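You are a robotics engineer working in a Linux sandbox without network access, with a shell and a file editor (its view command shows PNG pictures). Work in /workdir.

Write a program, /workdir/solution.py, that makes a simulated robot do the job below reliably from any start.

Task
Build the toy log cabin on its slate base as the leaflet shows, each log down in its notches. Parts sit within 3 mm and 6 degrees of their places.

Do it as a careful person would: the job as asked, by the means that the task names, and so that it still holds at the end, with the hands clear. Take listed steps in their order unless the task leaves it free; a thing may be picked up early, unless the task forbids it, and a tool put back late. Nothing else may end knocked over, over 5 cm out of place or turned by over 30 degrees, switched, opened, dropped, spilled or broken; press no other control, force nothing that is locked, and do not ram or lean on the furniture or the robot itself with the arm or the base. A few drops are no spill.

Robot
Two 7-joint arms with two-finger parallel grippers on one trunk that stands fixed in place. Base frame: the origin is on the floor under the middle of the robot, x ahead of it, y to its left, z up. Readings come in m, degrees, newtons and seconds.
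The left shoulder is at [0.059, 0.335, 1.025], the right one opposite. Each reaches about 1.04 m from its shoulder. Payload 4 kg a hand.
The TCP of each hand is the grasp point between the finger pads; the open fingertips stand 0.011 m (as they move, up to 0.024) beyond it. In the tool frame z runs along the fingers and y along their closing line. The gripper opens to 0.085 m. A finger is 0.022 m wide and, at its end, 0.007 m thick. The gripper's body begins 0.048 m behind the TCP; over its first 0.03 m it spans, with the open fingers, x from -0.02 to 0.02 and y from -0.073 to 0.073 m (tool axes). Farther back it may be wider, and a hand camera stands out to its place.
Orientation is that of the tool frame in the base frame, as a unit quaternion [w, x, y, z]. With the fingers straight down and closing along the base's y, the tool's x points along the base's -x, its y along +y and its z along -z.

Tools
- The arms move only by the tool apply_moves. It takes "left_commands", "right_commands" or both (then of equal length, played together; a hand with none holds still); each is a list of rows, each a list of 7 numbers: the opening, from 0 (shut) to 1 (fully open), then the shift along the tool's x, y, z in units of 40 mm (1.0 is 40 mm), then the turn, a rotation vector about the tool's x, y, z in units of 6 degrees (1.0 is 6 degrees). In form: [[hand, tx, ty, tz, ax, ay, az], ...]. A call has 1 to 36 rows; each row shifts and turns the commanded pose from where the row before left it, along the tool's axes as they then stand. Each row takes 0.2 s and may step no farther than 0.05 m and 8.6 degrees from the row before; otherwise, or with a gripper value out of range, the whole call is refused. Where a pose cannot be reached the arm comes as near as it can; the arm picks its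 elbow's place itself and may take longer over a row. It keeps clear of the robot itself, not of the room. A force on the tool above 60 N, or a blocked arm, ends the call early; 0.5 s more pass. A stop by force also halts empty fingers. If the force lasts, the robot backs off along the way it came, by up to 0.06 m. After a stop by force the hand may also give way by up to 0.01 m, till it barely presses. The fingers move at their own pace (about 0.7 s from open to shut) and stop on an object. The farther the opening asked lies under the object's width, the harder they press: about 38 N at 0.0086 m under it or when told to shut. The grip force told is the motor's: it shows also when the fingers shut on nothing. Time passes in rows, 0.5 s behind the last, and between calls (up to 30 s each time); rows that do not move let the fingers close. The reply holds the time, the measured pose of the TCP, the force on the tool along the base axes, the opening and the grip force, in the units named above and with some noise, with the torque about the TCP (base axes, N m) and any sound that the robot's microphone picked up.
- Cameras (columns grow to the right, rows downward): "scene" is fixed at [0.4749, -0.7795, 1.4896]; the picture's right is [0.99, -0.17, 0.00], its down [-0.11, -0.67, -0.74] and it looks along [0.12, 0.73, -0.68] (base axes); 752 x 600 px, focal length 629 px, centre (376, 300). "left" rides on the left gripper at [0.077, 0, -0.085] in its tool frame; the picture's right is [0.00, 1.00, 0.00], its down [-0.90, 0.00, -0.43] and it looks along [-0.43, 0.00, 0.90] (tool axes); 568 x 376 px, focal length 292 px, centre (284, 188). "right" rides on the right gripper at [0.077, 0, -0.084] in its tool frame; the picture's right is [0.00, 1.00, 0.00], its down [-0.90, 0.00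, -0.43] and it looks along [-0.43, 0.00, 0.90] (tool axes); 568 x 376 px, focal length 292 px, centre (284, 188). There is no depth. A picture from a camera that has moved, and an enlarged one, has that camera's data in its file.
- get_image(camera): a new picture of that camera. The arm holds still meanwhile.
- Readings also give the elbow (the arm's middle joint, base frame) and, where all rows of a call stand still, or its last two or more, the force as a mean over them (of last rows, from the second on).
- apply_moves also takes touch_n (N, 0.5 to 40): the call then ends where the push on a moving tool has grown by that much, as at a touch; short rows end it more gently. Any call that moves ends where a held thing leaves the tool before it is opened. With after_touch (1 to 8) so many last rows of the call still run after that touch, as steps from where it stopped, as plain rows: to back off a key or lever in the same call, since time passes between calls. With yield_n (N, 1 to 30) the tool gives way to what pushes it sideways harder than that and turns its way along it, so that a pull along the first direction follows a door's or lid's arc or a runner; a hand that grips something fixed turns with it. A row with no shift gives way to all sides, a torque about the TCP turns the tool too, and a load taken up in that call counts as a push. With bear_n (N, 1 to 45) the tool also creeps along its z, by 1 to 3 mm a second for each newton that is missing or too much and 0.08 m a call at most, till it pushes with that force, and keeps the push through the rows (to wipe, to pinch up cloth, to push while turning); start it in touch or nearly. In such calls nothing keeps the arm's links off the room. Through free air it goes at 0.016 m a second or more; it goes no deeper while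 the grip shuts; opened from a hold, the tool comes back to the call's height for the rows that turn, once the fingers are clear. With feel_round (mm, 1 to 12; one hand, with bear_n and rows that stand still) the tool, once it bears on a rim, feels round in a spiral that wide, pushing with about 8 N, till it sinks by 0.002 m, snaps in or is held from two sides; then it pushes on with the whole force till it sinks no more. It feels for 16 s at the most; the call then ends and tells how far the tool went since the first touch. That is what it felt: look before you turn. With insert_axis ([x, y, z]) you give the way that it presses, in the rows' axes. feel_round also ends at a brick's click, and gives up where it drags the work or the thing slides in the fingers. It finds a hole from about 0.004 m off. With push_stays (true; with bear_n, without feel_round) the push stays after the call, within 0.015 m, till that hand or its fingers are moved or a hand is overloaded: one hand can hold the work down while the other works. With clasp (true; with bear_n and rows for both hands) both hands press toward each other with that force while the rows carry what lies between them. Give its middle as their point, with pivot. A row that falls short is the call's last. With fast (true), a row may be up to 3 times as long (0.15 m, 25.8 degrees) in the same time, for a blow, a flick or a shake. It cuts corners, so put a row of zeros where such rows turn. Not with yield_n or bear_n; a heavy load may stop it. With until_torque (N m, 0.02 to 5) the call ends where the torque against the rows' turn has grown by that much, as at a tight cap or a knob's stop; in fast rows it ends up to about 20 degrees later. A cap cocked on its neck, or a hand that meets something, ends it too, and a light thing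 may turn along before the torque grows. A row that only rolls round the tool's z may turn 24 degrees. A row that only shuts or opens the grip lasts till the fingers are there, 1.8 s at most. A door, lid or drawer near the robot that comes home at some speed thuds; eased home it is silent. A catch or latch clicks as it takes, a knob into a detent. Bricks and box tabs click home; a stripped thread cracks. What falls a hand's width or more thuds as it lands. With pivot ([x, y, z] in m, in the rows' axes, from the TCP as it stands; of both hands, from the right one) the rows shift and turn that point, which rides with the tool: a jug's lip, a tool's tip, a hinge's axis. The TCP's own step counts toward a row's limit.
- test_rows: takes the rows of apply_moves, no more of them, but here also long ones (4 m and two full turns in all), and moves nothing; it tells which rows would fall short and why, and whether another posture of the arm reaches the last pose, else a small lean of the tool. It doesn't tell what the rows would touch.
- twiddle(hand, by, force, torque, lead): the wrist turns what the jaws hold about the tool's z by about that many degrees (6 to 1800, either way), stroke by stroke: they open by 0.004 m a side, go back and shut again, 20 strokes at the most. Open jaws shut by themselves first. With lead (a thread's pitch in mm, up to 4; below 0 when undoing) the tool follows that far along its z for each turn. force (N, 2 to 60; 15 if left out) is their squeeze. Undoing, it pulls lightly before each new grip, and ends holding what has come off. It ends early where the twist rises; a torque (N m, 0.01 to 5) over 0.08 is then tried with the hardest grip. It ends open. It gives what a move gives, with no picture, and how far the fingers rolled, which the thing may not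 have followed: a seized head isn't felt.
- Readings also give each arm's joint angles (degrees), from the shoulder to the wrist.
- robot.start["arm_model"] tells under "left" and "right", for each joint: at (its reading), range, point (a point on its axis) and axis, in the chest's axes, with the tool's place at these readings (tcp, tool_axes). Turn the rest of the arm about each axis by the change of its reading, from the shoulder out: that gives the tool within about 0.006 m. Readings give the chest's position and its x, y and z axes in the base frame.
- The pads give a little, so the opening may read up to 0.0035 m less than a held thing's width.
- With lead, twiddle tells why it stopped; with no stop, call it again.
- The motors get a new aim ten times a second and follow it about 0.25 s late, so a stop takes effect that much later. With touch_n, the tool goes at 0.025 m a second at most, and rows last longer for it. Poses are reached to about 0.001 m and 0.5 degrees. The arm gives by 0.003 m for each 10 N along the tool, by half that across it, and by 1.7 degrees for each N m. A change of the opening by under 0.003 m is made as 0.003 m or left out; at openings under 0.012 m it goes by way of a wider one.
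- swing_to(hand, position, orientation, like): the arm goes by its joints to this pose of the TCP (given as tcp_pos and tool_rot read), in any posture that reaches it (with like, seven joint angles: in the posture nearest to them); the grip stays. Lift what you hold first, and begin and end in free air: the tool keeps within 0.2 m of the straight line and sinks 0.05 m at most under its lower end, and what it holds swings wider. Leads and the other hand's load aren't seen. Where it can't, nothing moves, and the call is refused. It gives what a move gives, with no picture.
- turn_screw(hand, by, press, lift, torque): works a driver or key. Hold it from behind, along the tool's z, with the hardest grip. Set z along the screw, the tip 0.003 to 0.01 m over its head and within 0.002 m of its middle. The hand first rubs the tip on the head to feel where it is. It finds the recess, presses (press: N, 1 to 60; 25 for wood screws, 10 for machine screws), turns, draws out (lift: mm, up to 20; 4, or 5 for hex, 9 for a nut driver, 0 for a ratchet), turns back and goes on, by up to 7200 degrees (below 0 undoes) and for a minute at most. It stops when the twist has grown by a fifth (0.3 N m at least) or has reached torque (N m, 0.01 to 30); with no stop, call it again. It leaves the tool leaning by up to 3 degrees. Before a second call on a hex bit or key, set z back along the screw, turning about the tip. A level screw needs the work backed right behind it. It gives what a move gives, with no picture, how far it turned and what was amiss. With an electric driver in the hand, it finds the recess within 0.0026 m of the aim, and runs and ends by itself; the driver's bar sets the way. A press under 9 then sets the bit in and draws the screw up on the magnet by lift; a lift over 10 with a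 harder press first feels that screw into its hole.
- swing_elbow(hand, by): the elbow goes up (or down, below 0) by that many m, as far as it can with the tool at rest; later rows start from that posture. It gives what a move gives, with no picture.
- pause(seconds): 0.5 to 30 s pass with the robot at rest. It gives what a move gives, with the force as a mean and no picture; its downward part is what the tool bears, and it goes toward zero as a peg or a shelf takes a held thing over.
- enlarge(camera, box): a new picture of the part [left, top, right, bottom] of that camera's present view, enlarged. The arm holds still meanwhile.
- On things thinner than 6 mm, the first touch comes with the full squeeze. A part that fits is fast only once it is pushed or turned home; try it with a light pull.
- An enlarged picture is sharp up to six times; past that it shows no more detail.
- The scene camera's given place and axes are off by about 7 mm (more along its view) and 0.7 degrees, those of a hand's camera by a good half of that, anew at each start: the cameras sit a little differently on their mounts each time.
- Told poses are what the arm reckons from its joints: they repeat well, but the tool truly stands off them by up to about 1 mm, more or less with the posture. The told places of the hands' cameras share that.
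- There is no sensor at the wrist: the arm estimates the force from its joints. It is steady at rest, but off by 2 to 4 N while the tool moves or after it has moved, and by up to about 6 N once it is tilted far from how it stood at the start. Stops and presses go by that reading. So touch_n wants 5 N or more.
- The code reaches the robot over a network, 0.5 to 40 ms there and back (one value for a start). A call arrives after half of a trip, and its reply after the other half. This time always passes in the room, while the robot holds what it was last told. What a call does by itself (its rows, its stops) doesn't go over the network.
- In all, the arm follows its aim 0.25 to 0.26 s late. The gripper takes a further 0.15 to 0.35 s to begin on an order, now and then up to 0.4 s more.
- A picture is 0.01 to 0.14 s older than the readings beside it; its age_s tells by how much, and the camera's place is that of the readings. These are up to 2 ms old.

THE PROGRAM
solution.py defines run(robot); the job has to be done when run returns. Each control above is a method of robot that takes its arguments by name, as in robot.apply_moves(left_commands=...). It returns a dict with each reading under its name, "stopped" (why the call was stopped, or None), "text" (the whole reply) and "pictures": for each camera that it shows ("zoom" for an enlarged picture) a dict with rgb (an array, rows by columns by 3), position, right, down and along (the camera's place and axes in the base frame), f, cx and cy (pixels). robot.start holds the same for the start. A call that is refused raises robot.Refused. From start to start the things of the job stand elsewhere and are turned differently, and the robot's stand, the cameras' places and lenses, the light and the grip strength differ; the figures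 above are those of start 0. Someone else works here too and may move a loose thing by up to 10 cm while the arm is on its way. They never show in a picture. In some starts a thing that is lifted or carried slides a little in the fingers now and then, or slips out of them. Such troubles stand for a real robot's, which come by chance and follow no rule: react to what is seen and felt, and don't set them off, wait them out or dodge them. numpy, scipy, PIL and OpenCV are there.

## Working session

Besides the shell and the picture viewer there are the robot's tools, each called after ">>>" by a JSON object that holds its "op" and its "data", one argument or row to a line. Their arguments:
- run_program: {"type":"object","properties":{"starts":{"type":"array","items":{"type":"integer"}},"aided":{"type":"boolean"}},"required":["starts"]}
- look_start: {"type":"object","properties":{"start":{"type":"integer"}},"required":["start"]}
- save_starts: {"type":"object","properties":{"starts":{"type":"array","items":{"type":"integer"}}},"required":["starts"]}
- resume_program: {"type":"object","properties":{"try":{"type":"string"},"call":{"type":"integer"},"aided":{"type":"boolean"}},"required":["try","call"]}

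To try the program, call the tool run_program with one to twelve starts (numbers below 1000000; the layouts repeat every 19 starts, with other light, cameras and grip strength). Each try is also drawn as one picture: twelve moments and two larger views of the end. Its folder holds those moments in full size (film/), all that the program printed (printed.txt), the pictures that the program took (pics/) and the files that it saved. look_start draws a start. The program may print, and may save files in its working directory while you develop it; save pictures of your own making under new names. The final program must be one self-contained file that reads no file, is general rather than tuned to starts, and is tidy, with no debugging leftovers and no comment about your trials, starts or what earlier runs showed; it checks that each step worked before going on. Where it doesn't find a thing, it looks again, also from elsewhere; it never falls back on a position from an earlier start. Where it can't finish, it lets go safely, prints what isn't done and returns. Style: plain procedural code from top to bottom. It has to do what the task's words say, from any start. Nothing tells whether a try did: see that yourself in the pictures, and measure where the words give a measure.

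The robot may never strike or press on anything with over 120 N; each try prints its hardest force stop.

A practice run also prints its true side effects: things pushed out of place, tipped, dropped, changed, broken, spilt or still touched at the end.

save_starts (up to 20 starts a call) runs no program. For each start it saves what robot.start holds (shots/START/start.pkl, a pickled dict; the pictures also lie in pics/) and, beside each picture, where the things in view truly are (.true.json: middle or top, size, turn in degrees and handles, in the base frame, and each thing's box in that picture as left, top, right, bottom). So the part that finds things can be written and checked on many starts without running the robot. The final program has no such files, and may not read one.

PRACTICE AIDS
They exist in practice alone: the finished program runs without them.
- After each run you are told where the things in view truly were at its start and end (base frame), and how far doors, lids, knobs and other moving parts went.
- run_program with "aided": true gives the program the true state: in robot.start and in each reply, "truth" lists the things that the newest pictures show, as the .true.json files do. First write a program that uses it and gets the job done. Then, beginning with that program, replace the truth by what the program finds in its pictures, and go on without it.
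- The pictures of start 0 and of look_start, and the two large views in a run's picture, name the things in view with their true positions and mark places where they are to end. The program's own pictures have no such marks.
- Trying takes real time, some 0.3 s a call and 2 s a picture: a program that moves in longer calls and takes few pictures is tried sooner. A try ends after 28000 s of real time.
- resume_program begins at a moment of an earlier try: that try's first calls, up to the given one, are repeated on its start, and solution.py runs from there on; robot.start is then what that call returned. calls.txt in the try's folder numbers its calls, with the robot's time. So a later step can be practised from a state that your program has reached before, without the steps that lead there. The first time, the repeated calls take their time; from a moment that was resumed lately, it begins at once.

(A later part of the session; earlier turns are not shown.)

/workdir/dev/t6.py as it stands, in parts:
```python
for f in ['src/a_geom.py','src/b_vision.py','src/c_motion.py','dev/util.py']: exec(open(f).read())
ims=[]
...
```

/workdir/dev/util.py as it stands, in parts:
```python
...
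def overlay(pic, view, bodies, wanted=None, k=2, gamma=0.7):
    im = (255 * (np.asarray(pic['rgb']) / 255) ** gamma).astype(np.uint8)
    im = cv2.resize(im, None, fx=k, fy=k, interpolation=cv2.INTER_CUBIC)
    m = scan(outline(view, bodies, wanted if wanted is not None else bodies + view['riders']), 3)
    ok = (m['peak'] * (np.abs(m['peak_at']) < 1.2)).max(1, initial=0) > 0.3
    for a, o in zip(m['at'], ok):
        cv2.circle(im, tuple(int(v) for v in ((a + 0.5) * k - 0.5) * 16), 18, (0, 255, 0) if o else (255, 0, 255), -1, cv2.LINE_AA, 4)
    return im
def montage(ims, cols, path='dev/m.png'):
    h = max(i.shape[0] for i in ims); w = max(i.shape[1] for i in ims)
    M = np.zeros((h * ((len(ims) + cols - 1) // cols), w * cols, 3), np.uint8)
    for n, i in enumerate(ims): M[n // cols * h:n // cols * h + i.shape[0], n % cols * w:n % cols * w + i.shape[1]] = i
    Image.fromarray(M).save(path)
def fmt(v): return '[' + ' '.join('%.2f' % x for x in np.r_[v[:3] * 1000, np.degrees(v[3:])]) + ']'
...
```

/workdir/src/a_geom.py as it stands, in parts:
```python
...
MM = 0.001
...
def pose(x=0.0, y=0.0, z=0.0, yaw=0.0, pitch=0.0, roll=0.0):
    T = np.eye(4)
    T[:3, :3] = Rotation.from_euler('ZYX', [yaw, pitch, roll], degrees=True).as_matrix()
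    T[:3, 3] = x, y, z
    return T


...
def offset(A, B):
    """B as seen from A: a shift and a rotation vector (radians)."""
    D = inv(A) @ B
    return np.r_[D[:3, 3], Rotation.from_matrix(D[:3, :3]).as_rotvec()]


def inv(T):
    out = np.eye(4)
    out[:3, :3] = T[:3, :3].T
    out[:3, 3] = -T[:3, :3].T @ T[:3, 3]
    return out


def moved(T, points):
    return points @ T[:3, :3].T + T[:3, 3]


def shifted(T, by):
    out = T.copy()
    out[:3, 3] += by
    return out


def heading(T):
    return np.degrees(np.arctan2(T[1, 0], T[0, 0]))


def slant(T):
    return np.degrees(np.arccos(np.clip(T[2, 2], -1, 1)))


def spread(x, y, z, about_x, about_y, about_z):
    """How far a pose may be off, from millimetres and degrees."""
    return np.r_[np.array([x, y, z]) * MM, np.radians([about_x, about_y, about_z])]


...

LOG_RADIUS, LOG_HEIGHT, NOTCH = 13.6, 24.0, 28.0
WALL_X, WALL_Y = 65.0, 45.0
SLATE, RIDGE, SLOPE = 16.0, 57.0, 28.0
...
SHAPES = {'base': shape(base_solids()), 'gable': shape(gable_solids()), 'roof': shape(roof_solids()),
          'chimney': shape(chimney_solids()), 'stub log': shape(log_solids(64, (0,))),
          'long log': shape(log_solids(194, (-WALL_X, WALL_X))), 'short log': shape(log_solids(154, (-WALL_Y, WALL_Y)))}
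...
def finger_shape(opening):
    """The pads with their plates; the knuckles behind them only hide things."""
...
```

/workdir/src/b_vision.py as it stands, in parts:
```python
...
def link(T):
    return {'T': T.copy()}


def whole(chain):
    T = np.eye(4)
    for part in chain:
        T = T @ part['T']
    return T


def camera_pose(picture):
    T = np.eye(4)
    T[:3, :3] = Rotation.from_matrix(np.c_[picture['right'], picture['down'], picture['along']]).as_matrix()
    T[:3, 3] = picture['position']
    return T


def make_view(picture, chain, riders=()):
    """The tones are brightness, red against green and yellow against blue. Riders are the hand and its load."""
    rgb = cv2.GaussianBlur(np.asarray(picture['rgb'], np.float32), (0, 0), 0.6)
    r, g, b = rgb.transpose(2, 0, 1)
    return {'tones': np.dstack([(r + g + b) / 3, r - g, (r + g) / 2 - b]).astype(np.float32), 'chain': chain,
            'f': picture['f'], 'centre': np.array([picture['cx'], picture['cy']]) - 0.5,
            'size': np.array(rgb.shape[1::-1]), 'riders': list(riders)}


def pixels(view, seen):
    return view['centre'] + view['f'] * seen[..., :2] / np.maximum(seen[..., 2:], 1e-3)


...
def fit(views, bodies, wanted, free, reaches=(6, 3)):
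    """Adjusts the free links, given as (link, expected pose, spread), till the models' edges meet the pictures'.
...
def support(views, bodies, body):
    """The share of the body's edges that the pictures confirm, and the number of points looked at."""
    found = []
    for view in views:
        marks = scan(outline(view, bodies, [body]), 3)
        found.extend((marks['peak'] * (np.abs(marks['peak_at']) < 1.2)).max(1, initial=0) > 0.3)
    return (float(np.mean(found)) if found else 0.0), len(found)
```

View /workdir/dev/m.png

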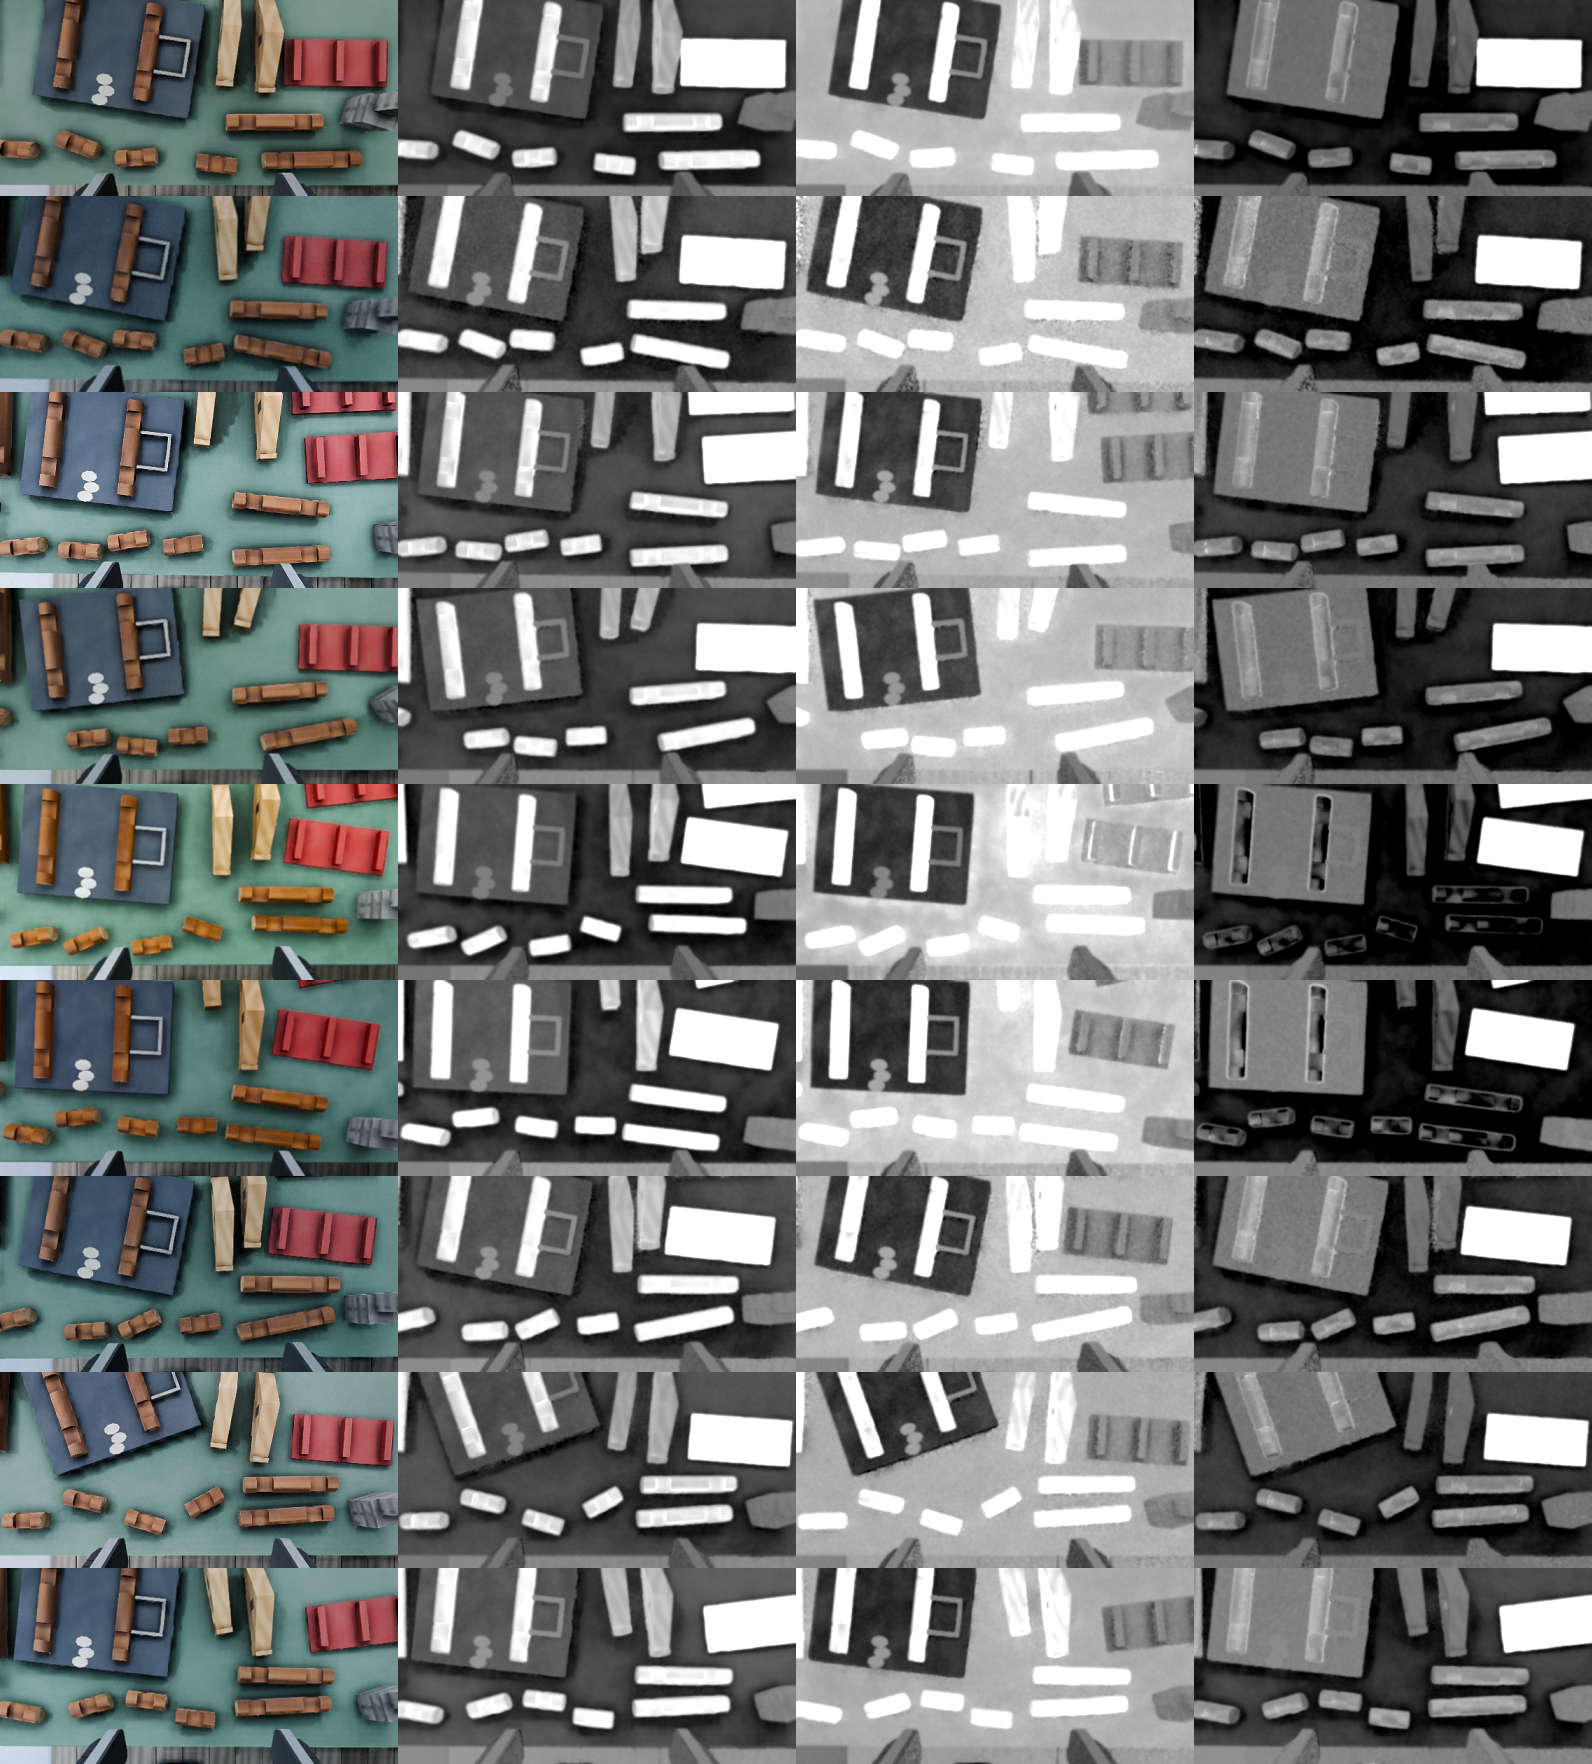

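```bash
cd /workdir && python3 - <<'EOF'
s=open('src/a_geom.py').read()
s=s.replace('''LOG_RADIUS, LOG_HEIGHT, NOTCH = 13.6''','''def distances(points, solids):
    """How far each point lies outside these solids; below zero inside."""
    return np.min([(points @ piece['planes'][:, :3].T + piece['planes'][:, 3]).max(1) for piece in solids], axis=0)


LOG_RADIUS, LOG_HEIGHT, NOTCH = 13.6''')
open('src/a_geom.py','w').write(s)
s=open('src/b_vision.py').read()
s=s.replace('''    return {'tones': np.dstack([(r + g + b) / 3, r - g, (r + g) / 2 - b]).astype(np.float32), 'chain': chain,
''','''    return {'rgb': rgb, 'tones': np.dstack([(r + g + b) / 3, r - g, (r + g) / 2 - b]).astype(np.float32), 'chain': chain,
''')
s=s.replace('''def camera_pose(picture):''','''def make_body(kind, T):
    return {'kind': kind, 'shape': SHAPES[kind], 'chain': [link(T)]}


def where_is(body):
    return whole(body['chain'])


def gap(points, bodies, enough=0.03):
    """The least distance from these points to the bodies, up to a limit."""
    least = enough
    for body in bodies:
        local, corners = moved(inv(where_is(body)), points), body['shape']['points']
        near = local[((local > corners.min(0) - least) & (local < corners.max(0) + least)).all(1)]
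        if len(near):
            least = min(least, distances(near, body['shape']['solids']).min())
        if least <= 0:
            break
    return least


def camera_pose(picture):''')
open('src/b_vision.py','w').write(s)
EOF
cat > src/d_find.py <<'EOF'


# ---------------------------------------------------------------- finding things on the table

PLAIN, WOOD, RED, GREY, HIDDEN = range(5)
COLOUR_OF = {'log': WOOD, 'gable': WOOD, 'roof': RED, 'stone': GREY, 'slate': GREY}
CELL = 2 * MM
GRID_X, GRID_Y = np.arange(0.44, 1.0, CELL), np.arange(-0.66, 0.66, CELL)
LEVELS = np.array([2, 12, 22, 40, 90, 130]) * MM


def sort_colours(view, known=()):
    """Sorts the pixels by how their hue differs from the commonest, which is the table's. Known things are left out."""
    r, g, b = np.log(cv2.GaussianBlur(view['rgb'], (0, 0), 1.0) + 8).transpose(2, 0, 1)
    red, yellow = r - g, g - b
    colours = np.full(red.shape, PLAIN, np.uint8)
    rows = view['size'][1] * 2 // 3
    counts, reds, yellows = np.histogram2d(red[:rows].ravel(), yellow[:rows].ravel(), 100, [[-1, 1], [-1, 1]])
    counts = cv2.GaussianBlur(counts, (0, 0), 1.5) * (reds[:-1, None] < yellows[None, :-1] - 0.12)
    i, j = np.unravel_index(counts.argmax(), counts.shape)
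    red, yellow = red - reds[i] - 0.01, yellow - yellows[j] - 0.01
    colours[(yellow < -0.04) & (red - yellow > 0.11)] = GREY
    colours[(red > 0.17) & (yellow > 0.0)] = WOOD
    colours[(red > 0.5) & (yellow < 0.02)] = RED
    to_camera = inv(whole(view['chain']))
    for body in [*known, *view['riders']]:
        for piece in body['shape']['solids']:
            cover = np.zeros(colours.shape, np.uint8)
            corners = pixels(view, moved(to_camera @ where_is(body), piece['points']))
            cv2.fillConvexPoly(cover, cv2.convexHull(np.clip(corners, -3000, 3000).round().astype(np.int32)), 1)
            if piece['paint'] in COLOUR_OF:
                cover &= colours == COLOUR_OF[piece['paint']]
            else:
                cover = cv2.dilate(cover, np.ones((15, 15), np.uint8))
            colours[cover > 0] = HIDDEN
    view['colours'] = colours


def colours_at(views, z, stride=1):
    """The colour that each view shows at each cell of a level grid at this height."""
    x, y = np.meshgrid(GRID_X[::stride], GRID_Y[::stride])
    points = np.dstack([x, y, np.full(x.shape, z)])
    seen = []
    for view in views:
        at = pixels(view, moved(inv(whole(view['chain'])), points)).astype(np.float32)
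        seen.append(cv2.remap(view['colours'], at, None, cv2.INTER_NEAREST, borderValue=HIDDEN))
    return np.array(seen)


def table_height(views):
    """The views agree best on where wood is at the height of the logs' middles."""
    heights, agreement = np.arange(0.6, 0.9, 4 * MM), []
    for z in heights:
        seen = colours_at(views, z, 3)
        wood, looks = (seen == WOOD).sum(0), (seen != HIDDEN).sum(0)
        agreement.append((wood * (wood - 1)).sum() / max(1, (wood * (looks - 1)).sum()))
    return heights[np.argmax(agreement)] - LOG_HEIGHT / 2 * MM


def evidence(views, floor):
    """For each level and colour, a map from 1 (all views show it there) to -1 (it is not there)."""
    maps = {}
    for level in LEVELS:
        seen = colours_at(views, floor + level)
        looks = (seen != HIDDEN).sum(0)
        for colour in (WOOD, RED, GREY):
            maps[level, colour] = np.maximum((3 * (seen == colour).sum(0) - 2 * looks) / np.maximum(looks, 1), -1).astype(np.float32)
    return maps


def resting(kind, T=np.eye(4)):
    """The pose in which a part turned like this rests on a level floor, its middle over the origin."""
    points = moved(T, SHAPES[kind]['points'])
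    low, high = points.min(0), points.max(0)
    return shifted(T, -np.r_[(low + high)[:2] / 2, low[2]])


def likely_poses(maps, floor, kind, rest, count):
    """Slides the part's level sections over the maps at every heading and returns the best poses."""
    radius = np.linalg.norm(moved(rest, SHAPES[kind]['points'])[:, :2], axis=1).max()
    half = int(radius / CELL) + 6
    x, y = np.meshgrid(*[np.arange(-half, half + 1) * CELL] * 2)
    stencils, total = {}, 0
    for level, colour in maps:
        solids = [piece for piece in SHAPES[kind]['solids'] if COLOUR_OF.get(piece['paint']) == colour]
        points = moved(inv(rest), np.c_[x.ravel(), y.ravel(), np.full(x.size, level)])
        inside = (distances(points, solids) < 0.1 * MM).reshape(x.shape).astype(np.float32) if solids else 0 * x
        if inside.any():
            ring = cv2.dilate(inside, np.ones((9, 9))) - cv2.dilate(inside, np.ones((3, 3)))
            stencils[level, colour] = inside - 0.5 * ring * inside.sum() / ring.sum()
            total += 1.5 * inside.sum()
    turn = 360 if kind in ('base', 'chimney') or slant(rest) > 1 else 180
    yaws = np.linspace(0, turn, int(np.radians(turn) * radius / (8 * MM)) + 1, endpoint=False)
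    best, best_yaw = np.full((len(GRID_Y), len(GRID_X)), -9.0), np.zeros((len(GRID_Y), len(GRID_X)))
    for yaw in yaws:
        warp = cv2.getRotationMatrix2D((half, half), -yaw, 1)
        score = sum(cv2.filter2D(maps[key], -1, cv2.warpAffine(stencil, warp, x.shape)) for key, stencil in stencils.items())
        best_yaw[score > best], best = yaw, np.maximum(best, score)
    rows, columns = np.nonzero((best == cv2.dilate(best, np.ones((11, 11)))) & (best > 0.3 * total))
    order = np.argsort(-best[rows, columns])[:count]
    return [pose(GRID_X[j], GRID_Y[i], floor, best_yaw[i, j]) @ rest for i, j in zip(rows[order], columns[order])]


def showing(views, body, most=3):
    """The views that show the body nearest to their middles."""
    def off_centre(view):
        seen = moved(inv(whole(view['chain'])) @ where_is(body), body['shape']['points'].mean(0))
        return np.abs((pixels(view, seen) - view['centre'] * [1, 0.7]) / view['centre'] / [1, 0.7]).max()

    return [view for view in sorted(views, key=off_centre)[:most] if off_centre(view) < 1.2]


def slide_to_fit(views, others, body, reaches, leeway=spread(8, 8, 1.5, 0, 0, 8)):
    """Fits a body that rests on something level. Returns how well the pictures confirm it."""
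    T = where_is(body)
    stand = link(pose(*T[:3, 3], heading(T)))
    body['chain'] = [stand, link(inv(stand['T']) @ T)]
    fit(views, others + [body], [body], [(stand, stand['T'].copy(), leeway)], reaches)
    body['chain'] = [link(where_is(body))]
    return support(views, others + [body], body)[0]


def overlaps(body, others):
    points = body['shape']['edges'][:, :3]
    core = points + (points.mean(0) - points) * 0.3
    return gap(moved(where_is(body), core), others, 1 * MM) <= 0


def detect(views, maps, floor, known, kind, count, rests=None):
    """Up to so many more things of this kind, those whose edges the pictures confirm best."""
    tried = []
    for rest in rests or [resting(kind)]:
        for T in likely_poses(maps, floor, kind, rest, 3 * count + 3 * len(known)):
            body = make_body(kind, T)
            nearest = showing(views, body)
            if len(tried) < 3 * count + 2 and nearest and not overlaps(body, known):
                tried.append((slide_to_fit(nearest, known, body, (7, 4, 2)), body))
    found = []
    for share, body in sorted(tried, key=lambda item: -item[0]):
        if share > 0.5 and len(found) < count and not overlaps(body, known + found):
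            body['share'] = share
            found.append(body)
    job_log.append([round(share, 2) for share, _ in tried])
    return found
EOF
cat > dev/t7.py <<'EOF'
job_log=[]
for f in ['src/a_geom.py','src/b_vision.py','src/c_motion.py','src/d_find.py','dev/util.py']: exec(open(f).read())
NEED={'chimney':1,'gable':2,'roof':2,'long log':4,'short log':4,'stub log':4}
ims=[]
for run in sorted(glob.glob('runs/00[89]_*'))[int(sys.argv[1]):int(sys.argv[2])]:
    t0=time.time();job_log.clear()
    D=pickle.load(open(run+'/log.pkl','rb'));L=D['L']
    mounts={l['hand']:(link(l['told']),l['told'],spread(3,3,7,.4,.4,.4)) for l in L}
    for l in L:
        tool=link(camera_pose(l['pic'])@inv(l['told']))
        l['v']=make_view(l['pic'],[tool,mounts[l['hand']][0]],[{'shape':finger_shape(l['width']),'chain':[tool]}])
    views=[l['v'] for l in L if l['tag']=='survey'];allv=[l['v'] for l in L]
    fit(views,[],[v['riders'][0] for v in views],list(mounts.values()),(24,12,6,3))
    m1=[m[0]['T'].copy() for m in mounts.values()]
    for v in views: sort_colours(v)
    floor=table_height(views);maps=evidence(views,floor)
    base=detect(views,maps,floor,[],'base',1)
    t1=time.time()
    B=base[0];free=list(mounts.values())+[(B['chain'][0],where_is(B),spread(10,10,10,0,0,3))]
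    fit(allv,base,base+[v['riders'][0] for v in allv],free,(10,6,3))
    f2=where_is(B)[2,3]-SLATE*MM
    for v in views: sort_colours(v,base)
    maps=evidence(views,f2);known=base[:]
    for k,n in NEED.items(): known+=detect(views,maps,f2,known,k,n)
    t2=time.time()
    print(run,round(floor,4),round(f2,4),len(known),'%.1f %.1f'%(t1-t0,t2-t1),[fmt(offset(m[1],m[0]['T'])) for m in mounts.values()],[fmt(offset(a,m[0]['T'])) for a,m in zip(m1,mounts.values())])
    print('   ',job_log)
    errs=[]
    for t in D['truth']:
        n={'slate base':'base','roof panel':'roof'}.get(t['name'],t['name'])
        c=[where_is(b)@(pose(0.015) if n=='base' else np.eye(4)) for b in known if b['kind']==n]
        if not c: errs.append(99);continue
        T=min(c,key=lambda T:np.linalg.norm(T[:2,3]-t['centre'][:2]));p=360 if n in('base','chimney') else 180
        errs.append('%.1f/%.1f'%(np.linalg.norm(T[:2,3]-t['centre'][:2])*1e3,(heading(T)-t['yaw']+p/2)%p-p/2))
    print('   ',*errs)
    pal=np.array([[0,90,0],[230,150,40],[255,0,0],[150,150,255],[0,0,0]],np.uint8)
    ims+=[pal[views[i]['colours']] for i in (1,3,4,6)]
montage([cv2.resize(i,None,fx=.6,fy=.6,interpolation=cv2.INTER_AREA) for i in ims],4)
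EOF
python3 dev/t7.py 0 5
```

```text
runs/008_start1 0.744 0.7394 15 4.6 7.3 ['[-0.54 3.15 5.73 -0.14 -0.19 0.02]', '[2.36 -1.04 8.43 0.22 -0.09 -0.10]'] ['[0.29 -0.10 0.06 -0.06 -0.16 0.01]', '[0.28 -0.21 0.24 -0.13 -0.17 -0.02]']
    [[0.94, 0.58, 0.25], [0.67, 0.29, 0.41, 0.29], [0.69, 0.56, 0.54, 0.63, 0.5, 0.52, 0.51, 0.47], [0.93, 0.93], [0.97, 0.97, 0.98, 0.94, 0.78, 0.69, 0.69, 0.67, 0.64, 0.38, 0.36, 0.37, 0.34, 0.35], [0.94, 0.9, 0.36, 0.37, 0.44, 0.37, 0.6, 0.27, 0.27, 0.47, 0.33, 0.2, 0.4, 0.6], [0.9, 0.37, 0.29, 0.35, 0.37, 0.33, 0.22]]
    0.6/0.3 0.6/-0.4 1.0/-0.0 105.4/16.0 0.8/0.2 70.5/-7.8 0.8/0.1 202.6/-8.0 334.0/3.0 0.9/0.1 88.0/1.1 1.0/-0.2 0.9/0.1 158.1/-84.6 129.6/-89.6 1.2/-179.5
runs/009_start0 0.74 0.7393 16 4.4 7.5 ['[-0.04 6.41 -9.67 1.18 -0.64 -0.06]', '[-1.11 -0.96 7.11 -0.02 0.18 -0.41]'] ['[0.47 4.50 -6.59 1.00 -0.29 -0.06]', '[0.01 -0.79 1.21 -0.21 -0.01 -0.01]']
    [[0.52, 0.24, 0.4], [0.58, 0.23, 0.31], [0.65, 0.65, 0.58, 0.61, 0.58, 0.45, 0.55, 0.57], [0.88, 0.92], [0.85, 0.83, 0.74, 0.86, 0.66, 0.67, 0.58, 0.67, 0.62, 0.6, 0.48, 0.32, 0.36, 0.27], [0.91, 0.84, 0.33, 0.39, 0.61, 0.37, 0.43, 0.37, 0.3, 0.23, 0.28, 0.23, 0.4], [0.87, 0.87, 0.85, 0.87, 0.31, 0.26, 0.3, 0.42, 0.34, 0.34, 0.29, 0.28, 0.28, 0.27]]
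    0.8/-0.3 1.0/0.1 0.4/0.2 1.1/0.1 65.2/9.4 0.5/0.4 0.3/0.5 1.2/-0.0 1.5/0.1 1.1/-0.2 68.2/-9.2 0.8/-0.2 0.6/0.0 156.3/83.7 181.1/89.7 1.0/-179.4
runs/009_start2 0.744 0.7396 16 4.2 7.1 ['[-3.92 3.61 3.46 0.09 -0.04 -0.08]', '[1.39 0.23 3.72 0.37 -0.47 -0.60]'] ['[0.15 -0.09 0.31 0.06 0.00 0.13]', '[-0.15 0.56 -0.24 0.33 0.05 -0.06]']
    [[0.84, 0.59, 0.28], [0.96, 0.22, 0.09], [0.59, 0.73, 0.64, 0.54, 0.93, 0.53, 0.48, 0.5], [0.96, 0.92, 0.22, 0.22, 0.21, 0.27], [0.96, 0.95, 0.96, 0.97, 0.6, 0.65, 0.69, 0.66, 0.62, 0.69, 0.63, 0.37, 0.34, 0.4], [0.93, 0.93, 0.94, 0.31, 0.45, 0.46, 0.48, 0.56, 0.33, 0.35, 0.28], [0.96, 0.96, 0.38, 0.3, 0.26, 0.36]]
    0.9/-0.1 1.5/0.5 179.0/2.3 83.5/13.3 53.9/-4.6 1.7/0.4 1.5/0.2 1.2/0.3 1.0/0.5 0.4/-0.3 0.9/0.4 1.8/-0.4 1.4/-0.1 0.8/-0.2 100.1/-9.2 1.2/0.3
runs/009_start3 0.744 0.7398 15 4.4 7.5 ['[-1.08 3.07 0.64 0.08 0.09 0.05]', '[3.50 0.85 -3.04 0.19 0.11 0.19]'] ['[-0.05 -0.20 0.20 -0.10 0.06 0.06]', '[0.16 -0.07 0.13 -0.02 -0.04 0.06]']
    [[0.93, 0.3, 0.64], [0.96], [0.79, 0.6, 0.61, 0.55, 0.52, 0.61, 0.5, 0.61], [0.91, 0.89], [0.91, 0.96, 0.96, 0.62, 0.69, 0.66, 0.67, 0.7, 0.6, 0.66, 0.33, 0.37, 0.42, 0.3], [0.92, 0.89, 0.38, 0.34, 0.5, 0.54, 0.4, 0.31, 0.36, 0.31, 0.29], [0.93, 0.89, 0.33, 0.25, 0.4, 0.36, 0.32, 0.21, 0.27, 0.29, 0.27, 0.3, 0.34]]
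    1.4/0.5 1.8/0.2 1.3/0.7 1.1/-0.1 382.0/9.8 437.2/6.8 81.6/0.6 86.1/11.9 171.1/1.9 0.4/-0.2 1.0/0.6 0.7/-0.4 1.4/0.1 499.5/-2.2 566.6/8.8 0.4/-0.4
runs/009_start4 0.744 0.7394 15 4.5 7.4 ['[1.56 1.13 -3.84 -0.54 0.17 0.14]', '[-2.77 1.03 -3.23 -0.27 0.22 0.17]'] ['[-0.12 -0.67 0.37 -0.35 0.05 -0.02]', '[-0.53 -0.51 0.63 -0.20 0.16 -0.24]']
    [[0.95, 0.65, 0.28], [0.91, 0.25, 0.45], [0.67, 0.75, 0.52, 0.69, 0.5, 0.49, 0.53, 0.48], [0.94, 0.44], [0.94, 0.95, 0.96, 0.95, 0.72, 0.61, 0.74, 0.71, 0.27, 0.32, 0.33, 0.33, 0.32], [0.95, 0.96, 0.35, 0.34, 0.37, 0.2, 0.45, 0.37, 0.33, 0.24], [0.94, 0.88, 0.93, 0.89, 0.29, 0.37, 0.3, 0.33, 0.29, 0.2, 0.27, 0.32]]
    1.4/0.4 0.9/0.3 0.9/0.2 0.8/0.5 0.7/-0.1 67.0/5.9 0.7/-0.1 0.9/-0.0 0.2/-0.2 56.6/1.2 0.7/0.2 0.4/-0.0 0.9/-0.3 210.5/86.9 198.1/89.9 1.5/0.4
```

```bash
cd /workdir && python3 - <<'EOF'
s=open('src/d_find.py').read()
a=s.index('def detect(')
s=s[:a]+'''def detect(views, maps, floor, known, kind, count, least, rests=None):
    """Up to so many more things of this kind whose edges the pictures confirm at least by that share."""
    found, tries = [], 0
    for rest in rests or [resting(kind)]:
        for T in likely_poses(maps, floor, kind, rest, 60):
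            body = make_body(kind, T)
            nearest = showing(views, body)
            if not nearest or overlaps(body, known + found):
                continue
            middle = shifted(np.eye(4), (T @ inv(rest))[:3, 3])
            turns = (0, 180) if kind == 'base' else (0, 90, 180, 270) if kind == 'chimney' else (0,)
            guesses = [make_body(kind, middle @ pose(yaw=turn) @ inv(middle) @ T) for turn in turns]
            shares = [slide_to_fit(nearest, known + found, guess, (7, 4, 2)) for guess in guesses]
            body, tries = guesses[np.argmax(shares)], tries + 1
            job_log.append(kind[:2] + ':' + '/'.join('%.2f' % share for share in shares))
            if max(shares) > least and not overlaps(body, known + found):
                found.append(body)
            if len(found) == count or tries > count + 5:
                return found
    return found


def calibrate_on_fingers(hand, views):
    """Finds how the camera sits on the hand from where the fingers show, starting from several guesses."""
    fingers, free, results = [view['riders'][0] for view in views], [(hand['mount'], hand['told'], MOUNT_LEEWAY)], []
    for shift in itertools.product((-3, 3), (-3, 3), (-9, 0, 9)):
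        hand['mount']['T'] = hand['told'] @ pose(*np.array(shift) * MM)
        fit(views, [], fingers, free, (14, 7, 3))
        results.append((sum(support([view], [], view['riders'][0])[0] for view in views), hand['mount']['T']))
    job_log.append(np.round(sorted([r[0] / len(views) for r in results])[::-1][:6], 2).tolist())
    hand['mount']['T'] = max(results, key=lambda result: result[0])[1]
'''
s=s.replace('LEVELS = ','MOUNT_LEEWAY = spread(3, 3, 7, 0.4, 0.4, 0.4)\nLEVELS = ',1)
open('src/d_find.py','w').write(s)
s=open('dev/t7.py').read()
s=s.replace("    fit(views,[],[v['riders'][0] for v in views],list(mounts.values()),(24,12,6,3))\n","    for h,m in mounts.items(): calibrate_on_fingers({'mount':m[0],'told':m[1]},[l['v'] for l in L if l['hand']==h][1:3])\n")
s=s.replace("'base',1)","'base',1,0.5)").replace("NEED={'chimney':1,'gable':2,'roof':2,'long log':4,'short log':4,'stub log':4}","NEED={'long log':4,'short log':4,'stub log':4,'roof':2,'gable':2,'chimney':1}")
s=s.replace("    for k,n in NEED.items(): known+=detect(views,maps,f2,known,k,n)\n","""    for least in (0.8,0.65):
        for k,n in NEED.items():
            n-=sum(b['kind']==k for b in known)
            if n: known+=detect(views,maps,f2,known,k,n,least)
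""").replace("print('   ',job_log)","print('   ',*job_log)")
open('dev/t7.py','w').write(s)
EOF
python3 dev/t7.py 0 9
```

```text
runs/008_start1 0.744 0.7394 18 4.9 6.9 ['[-0.54 3.15 5.73 -0.14 -0.19 0.02]', '[2.36 -1.03 8.43 0.22 -0.09 -0.10]'] ['[0.28 -0.09 0.05 -0.06 -0.15 0.00]', '[0.25 -0.14 0.21 -0.08 -0.15 -0.02]']
    [0.98, 0.88, 0.77, 0.6, 0.51, 0.51] [0.97, 0.97, 0.97, 0.7, 0.45, 0.45] ba:0.94/0.46 lo:0.97 lo:0.97 lo:0.98 lo:0.94 sh:0.92 sh:0.94 sh:0.92 sh:0.90 st:0.90 st:0.92 st:0.95 st:0.94 ro:0.92 ro:0.93 ga:0.80 ga:0.92 ga:0.32 ch:0.66/0.56/0.96/0.57 ga:0.80
    0.6/0.3 0.6/-0.4 1.0/-0.0 0.8/-0.4 0.8/0.2 1.3/0.7 0.8/0.1 0.7/0.2 0.8/-0.1 0.9/0.1 0.6/0.4 1.0/-0.2 0.9/0.1 0.4/0.3 0.8/0.0 0.9/0.7
runs/009_start0 0.744 0.7396 18 5.0 6.1 ['[-3.48 0.76 -9.57 0.17 -0.15 0.08]', '[-1.25 -0.55 6.19 -0.03 0.23 -0.47]'] ['[-0.10 0.11 0.15 0.07 0.02 -0.06]', '[-0.25 -0.31 0.25 -0.19 0.08 -0.11]']
    [0.96, 0.96, 0.77, 0.59, 0.54, 0.42] [0.97, 0.97, 0.87, 0.87, 0.67, 0.55] ba:0.81/0.41 lo:0.91 lo:0.90 lo:0.95 lo:0.93 sh:0.91 sh:0.89 sh:0.86 sh:0.84 st:0.91 st:0.88 st:0.86 st:0.86 ro:0.89 ro:0.92 ga:0.83 ga:0.85 ch:0.56/0.50/0.90/0.44
    0.8/-0.3 1.0/0.5 0.5/0.1 0.2/0.3 0.5/-0.2 0.5/0.3 0.3/0.2 0.4/-0.2 0.6/0.1 0.7/-0.0 0.4/-0.0 0.4/-0.1 0.7/0.1 0.6/0.4 0.8/0.3 0.8/0.4
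runs/009_start2 0.744 0.7396 18 4.7 5.8 ['[-3.92 3.61 3.46 0.09 -0.04 -0.08]', '[1.39 0.23 3.73 0.37 -0.47 -0.60]'] ['[0.05 -0.03 0.28 0.09 0.04 0.10]', '[-0.09 0.52 -0.20 0.29 0.02 -0.07]']
    [0.95, 0.95, 0.82, 0.76, 0.42, 0.41] [0.98, 0.98, 0.98, 0.98, 0.87, 0.66] ba:0.87/0.45 lo:0.96 lo:0.95 lo:0.97 lo:0.97 sh:0.93 sh:0.88 sh:0.93 sh:0.94 st:0.96 st:0.92 st:0.95 st:0.90 ro:0.96 ro:0.92 ga:0.93 ga:0.89 ch:0.96/0.37/0.38/0.34
    0.9/-0.1 1.5/0.5 1.4/-0.4 0.7/-0.5 1.6/0.6 1.7/0.4 1.5/0.2 1.2/0.3 1.0/0.5 0.4/-0.3 0.9/0.4 1.8/-0.4 1.4/-0.1 0.8/-0.2 1.7/0.3 1.2/0.3
runs/009_start3 0.744 0.7398 18 4.8 5.8 ['[-1.08 3.07 0.64 0.08 0.09 0.05]', '[3.50 0.85 -3.04 0.19 0.11 0.19]'] ['[-0.11 -0.16 0.19 -0.08 0.09 0.04]', '[0.17 0.03 0.07 0.03 -0.02 0.11]']
    [0.99, 0.99, 0.99, 0.99, 0.81, 0.64] [0.96, 0.96, 0.96, 0.96, 0.77, 0.53] ba:0.93/0.47 lo:0.90 lo:0.96 lo:0.96 lo:0.96 sh:0.97 sh:0.92 sh:0.89 sh:0.94 st:0.94 st:0.93 st:0.90 st:0.85 ro:0.91 ro:0.89 ga:0.96 ga:0.86 ch:0.96/0.48/0.32/0.37
    1.4/0.5 1.8/0.2 1.3/0.7 1.1/-0.1 0.8/-0.3 1.5/0.1 1.4/-0.2 0.8/0.4 0.5/-0.3 0.4/-0.2 0.9/0.6 0.7/-0.4 1.4/0.1 1.0/0.3 0.6/0.2 0.4/-0.4
runs/009_start4 0.744 0.7394 17 4.9 6.1 ['[1.56 1.13 -3.84 -0.54 0.17 0.14]', '[-2.77 1.03 -3.24 -0.27 0.22 0.17]'] ['[-0.08 -0.65 0.30 -0.38 0.08 0.07]', '[-0.54 -0.49 0.63 -0.18 0.18 -0.21]']
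    [0.98, 0.98, 0.98, 0.78, 0.63, 0.63] [0.96, 0.96, 0.96, 0.76, 0.69, 0.56] ba:0.94/0.46 lo:0.95 lo:0.95 lo:0.96 lo:0.96 sh:0.96 sh:0.96 sh:0.95 sh:0.96 st:0.94 st:0.88 st:0.93 st:0.89 ro:0.94 ga:0.88 ga:0.84 ch:0.91/0.47/0.60/0.48
    1.4/0.4 0.9/0.3 0.8/0.2 0.8/0.5 0.7/-0.1 0.8/0.3 0.7/-0.1 0.9/0.0 0.2/-0.2 0.7/-0.1 0.7/0.2 0.4/-0.0 0.9/-0.3 0.3/-0.0 0.5/-0.3 1.5/0.4
runs/009_start5 0.744 0.7396 18 4.6 5.8 ['[-1.17 -1.69 -0.58 -0.36 -0.24 -0.45]', '[0.77 -1.83 0.91 -0.19 -0.02 -0.17]'] ['[0.29 -0.20 -0.01 -0.12 -0.19 -0.06]', '[0.10 -0.13 0.12 -0.05 -0.05 0.01]']
    [0.96, 0.96, 0.96, 0.96, 0.96, 0.82] [0.99, 0.99, 0.99, 0.98, 0.98, 0.83] ba:0.93/0.45 lo:0.94 lo:0.95 lo:0.94 lo:0.96 sh:0.94 sh:0.91 sh:0.92 sh:0.89 st:0.93 st:0.91 st:0.92 st:0.91 ro:0.93 ro:0.92 ga:0.94 ga:0.82 ch:0.89/0.43/0.59/0.45
    0.4/0.5 0.7/0.4 1.2/0.1 0.0/0.3 0.8/-0.1 0.6/0.5 0.7/0.3 1.0/-0.3 0.3/0.4 0.3/0.0 0.3/0.6 1.0/0.3 0.4/0.1 0.9/-0.2 1.0/-0.1 0.8/0.1
runs/009_start6 0.744 0.7406 18 4.8 6.1 ['[-3.20 -0.27 -2.68 0.15 -0.21 0.14]', '[-3.13 1.50 7.89 -0.21 -0.11 0.44]'] ['[-0.03 -0.12 0.08 -0.07 0.00 -0.04]', '[0.11 -0.27 0.15 -0.15 -0.01 0.10]']
    [0.98, 0.97, 0.97, 0.97, 0.78, 0.52] [0.96, 0.96, 0.8, 0.71, 0.5, 0.44] ba:0.89/0.43 lo:0.94 lo:0.95 lo:0.92 lo:0.94 sh:0.91 sh:0.94 sh:0.92 sh:0.91 st:0.85 st:0.93 st:0.92 st:0.91 ro:0.94 ro:0.93 ga:0.86 ga:0.91 ch:0.99/0.48/0.64/0.51
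    1.9/-0.2 1.7/-0.1 1.3/0.1 1.4/-0.0 1.3/0.4 1.0/0.1 2.3/0.4 1.0/0.2 1.3/0.4 1.7/0.2 1.7/0.2 2.1/-0.2 2.4/0.3 1.3/0.1 2.1/-0.0 1.2/0.5
runs/009_start7 0.744 0.7395 18 5.1 6.1 ['[-0.82 2.91 -3.37 -0.48 0.01 0.33]', '[-1.09 0.92 -0.54 0.29 0.25 -0.22]'] ['[0.19 -0.55 0.27 -0.29 -0.09 -0.00]', '[-0.12 -0.22 0.08 -0.15 0.08 0.01]']
    [0.98, 0.98, 0.76, 0.65, 0.57, 0.57] [0.98, 0.98, 0.98, 0.98, 0.83, 0.64] ba:0.96/0.48 lo:0.95 lo:0.96 lo:0.98 lo:0.96 sh:0.96 sh:0.92 sh:0.94 sh:0.91 st:0.92 st:0.93 st:0.96 st:0.95 ro:0.96 ro:0.96 ga:0.94 ga:0.87 ch:0.51/0.63/0.48/0.95
    0.6/0.3 0.6/-0.2 1.0/-0.6 0.8/0.4 0.5/0.0 0.8/-0.3 1.1/0.1 0.7/-0.2 0.8/-0.0 0.6/-0.2 0.5/-0.3 0.7/-0.1 0.9/-0.2 0.6/-0.3 0.9/-0.2 0.8/0.4
runs/009_start8 0.744 0.7407 18 4.8 7.6 ['[1.03 -1.19 -3.24 0.11 -0.33 -0.06]', '[0.30 3.66 -0.12 -0.20 -0.06 -0.15]'] ['[0.04 -0.19 0.27 -0.06 -0.09 -0.17]', '[0.21 0.11 -0.20 0.04 -0.17 -0.15]']
    [0.92, 0.92, 0.92, 0.81, 0.58, 0.56] [0.98, 0.98, 0.98, 0.81, 0.81, 0.56] ba:0.83/0.42 lo:0.86 lo:0.85 lo:0.91 lo:0.88 sh:0.70 sh:0.89 sh:0.68 sh:0.91 sh:0.34 sh:0.40 sh:0.28 sh:0.43 sh:0.34 sh:0.36 st:0.75 st:0.91 st:0.62 st:0.74 st:0.81 st:0.64 st:0.65 st:0.62 st:0.33 st:0.35 ro:0.94 ro:0.94 ga:0.47 ga:0.51 ga:0.91 ga:0.85 ch:0.94/0.49/0.58/0.54 sh:0.70 sh:0.68 st:0.75 st:0.74
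    1.0/-0.1 2.2/0.4 2.2/0.2 1.3/-0.4 3.7/0.1 3.6/0.3 2.7/-0.1 1.2/0.6 1.1/0.3 1.2/0.2 1.0/0.4 2.4/0.7 1.9/-0.0 1.4/-0.1 0.4/-0.3 1.6/-0.1
```

```bash
cd /workdir && sed -i 's/colours\[(red > 0.5) \& (yellow < 0.02)\] = RED/colours[(red > 0.5) \& (yellow < 0.11 * red)] = RED/' src/d_find.py && python3 - <<'EOF'
s=open('dev/t7.py').read()
s=s.replace("    print('   ',*job_log)\n","""    pickle.dump((L,mounts,known,D['truth']),open('/tmp/%s.pkl'%run[-6:],'wb'))
""")
open('dev/t7.py','w').write(s)
EOF
python3 dev/t7.py 0 9 | grep runs | cut -c1-60
cat > dev/t8.py <<'EOF'
for f in ['src/a_geom.py','src/b_vision.py','src/c_motion.py','src/d_find.py','dev/util.py']: exec(open(f).read())
for st in sys.argv[1:]:
    L,mounts,known,truth=pickle.load(open('/tmp/start%s.pkl'%st,'rb'))
    allv=[l['v'] for l in L];t0=time.time()
    table=link(pose(z=where_is(known[0])[2,3]-SLATE*MM))
    free=list(mounts.values())+[(table,table['T'].copy(),spread(0,0,3,0,0,0))]
    for b in known:
        T=where_is(b);T=pose(*T[:2,3],resting(b['kind'])[2,3],heading(T));b['chain']=[table,link(T)];free.append((b['chain'][1],T,spread(3,3,0,0,0,2)))
    tl=[(v['chain'][0],v['chain'][0]['T'].copy(),spread(.5,.5,.5,.06,.06,.06)) for v in allv]
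    fit(allv,known,known+[v['riders'][0] for v in allv],free+tl,(5,3,2))
    print(st,'%.1f'%(time.time()-t0),table['T'][2,3].round(4),[fmt(offset(m[1],m[0]['T'])) for m in mounts.values()],[round(l['pic']['f'],1) for l in L[::6]],[l['width'] for l in L])
    for (l,e,_),v in zip(tl,allv): print('  ',fmt(offset(e,l['T'])),'%.2f'%support([v],known,v['riders'][0])[0],'%.2f'%np.mean([s for s,n in (support([v],known,b) for b in known) if n>30]))
    errs=[]
    for t in truth:
        n={'slate base':'base','roof panel':'roof'}.get(t['name'],t['name'])
        c=[where_is(b)@(pose(0.015) if n=='base' else np.eye(4)) for b in known if b['kind']==n]
        T=min(c,key=lambda T:np.linalg.norm(T[:2,3]-t['centre'][:2]))
        errs.append('%.1f,%.1f'%tuple((T[:2,3]-t['centre'][:2])*1e3))
    print('   ',*errs)
montage([overlay(L[i]['pic'],allv[i],known,k=1.4) for i in (0,1,4,5)],2)
EOF
python3 dev/t8.py 6 8
```

```text
runs/008_start1 0.744 0.7394 18 5.1 7.0 ['[-0.54 3.15 5.73 -
runs/009_start0 0.744 0.7396 18 5.1 6.2 ['[-3.48 0.76 -9.57 
runs/009_start2 0.744 0.7396 18 4.8 6.0 ['[-3.92 3.61 3.46 0
runs/009_start3 0.744 0.7398 18 4.9 5.8 ['[-1.08 3.07 0.64 0
runs/009_start4 0.744 0.7394 18 4.8 6.1 ['[1.56 1.13 -3.84 -
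runs/009_start5 0.744 0.7396 18 4.9 6.0 ['[-1.17 -1.69 -0.58
runs/009_start6 0.744 0.7406 18 5.0 6.2 ['[-3.20 -0.27 -2.68
runs/009_start7 0.744 0.7395 18 5.1 6.1 ['[-0.82 2.91 -3.37 
runs/009_start8 0.744 0.7407 18 5.0 8.2 ['[1.03 -1.19 -3.24 
6 2.7 0.7408 ['[-3.03 -0.17 -2.77 0.21 -0.29 0.17]', '[-3.11 1.52 7.85 -0.21 -0.16 0.38]'] [291.7, 291.7] [0.0853, 0.0853, 0.0853, 0.0853, 0.0853, 0.0853, 0.0853, 0.0853, 0.0853, 0.0853, 0.0853, 0.0853]
   [0.08 0.12 0.01 0.01 -0.02 -0.04] 0.89 0.90
   [-0.11 0.48 -0.05 -0.00 -0.02 -0.01] 0.97 0.93
   [-0.22 -0.01 -0.16 -0.02 -0.02 0.01] 0.97 0.95
   [0.18 0.22 -0.05 -0.00 -0.01 -0.00] 0.93 0.92
   [-0.26 0.48 -0.23 0.05 0.03 -0.02] 0.96 0.87
   [-0.17 0.15 -0.39 -0.00 0.00 0.04] 0.98 0.92
   [-0.12 0.00 0.10 0.02 -0.05 0.00] 0.98 0.90
   [-0.34 -0.13 0.24 0.03 -0.05 0.03] 0.98 0.93
   [0.07 -0.25 0.09 -0.01 -0.02 -0.01] 0.96 0.93
   [0.29 0.39 0.23 -0.01 0.02 0.02] 0.98 0.93
   [-0.61 0.04 0.27 -0.05 0.07 -0.00] 0.99 0.95
   [0.25 0.25 0.18 0.02 -0.00 -0.02] 0.95 0.94
    -0.6,2.0 -0.6,1.3 -0.2,1.2 0.0,1.3 -0.8,0.9 -0.4,1.0 -1.0,1.9 0.1,1.1 0.2,1.3 0.8,1.6 0.6,1.7 -0.7,2.0 -0.8,2.4 0.2,1.4 0.3,2.5 0.3,1.5
8 2.8 0.7406 ['[1.48 -0.82 -3.56 0.27 -0.48 0.12]', '[0.40 3.49 0.13 -0.28 -0.07 -0.04]'] [291.7, 291.7] [0.0852, 0.0852, 0.0852, 0.0852, 0.0852, 0.0852, 0.0852, 0.0852, 0.0852, 0.0852, 0.0852, 0.0852]
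   [-0.08 -0.37 0.27 0.08 -0.03 -0.02] 0.85 0.88
   [-0.67 0.02 0.45 0.06 -0.06 -0.01] 0.92 0.92
   [0.04 1.21 -0.61 -0.04 0.03 0.02] 0.92 0.89
   [1.38 0.05 -0.15 -0.05 0.09 -0.02] 0.91 0.90
   [-0.25 0.97 -0.06 -0.08 0.04 -0.02] 0.99 0.89
   [0.15 -1.85 -0.48 0.13 -0.07 0.01] 0.97 0.88
   [-0.34 -0.23 0.12 0.04 -0.02 0.05] 0.98 0.89
   [-1.07 -0.46 0.81 0.07 -0.10 0.02] 0.99 0.91
   [-0.87 -0.45 -0.01 0.03 -0.01 -0.01] 0.96 0.94
   [-0.21 0.10 -0.14 0.05 0.01 0.01] 0.98 0.90
   [-0.00 0.39 0.12 -0.06 0.09 -0.12] 0.96 0.94
   [0.37 -0.48 -0.16 -0.03 0.04 0.02] 0.95 0.96
    -1.0,-0.6 -0.8,-1.3 -0.7,-1.0 -0.1,-0.8 -0.8,-1.5 -0.6,-1.7 -1.4,-1.6 -0.4,-1.0 -0.0,-0.9 -0.9,-1.0 -0.5,-0.8 -0.9,-1.2 -0.7,-1.3 -0.9,-1.1 -0.8,-0.4 -0.9,-1.4
```

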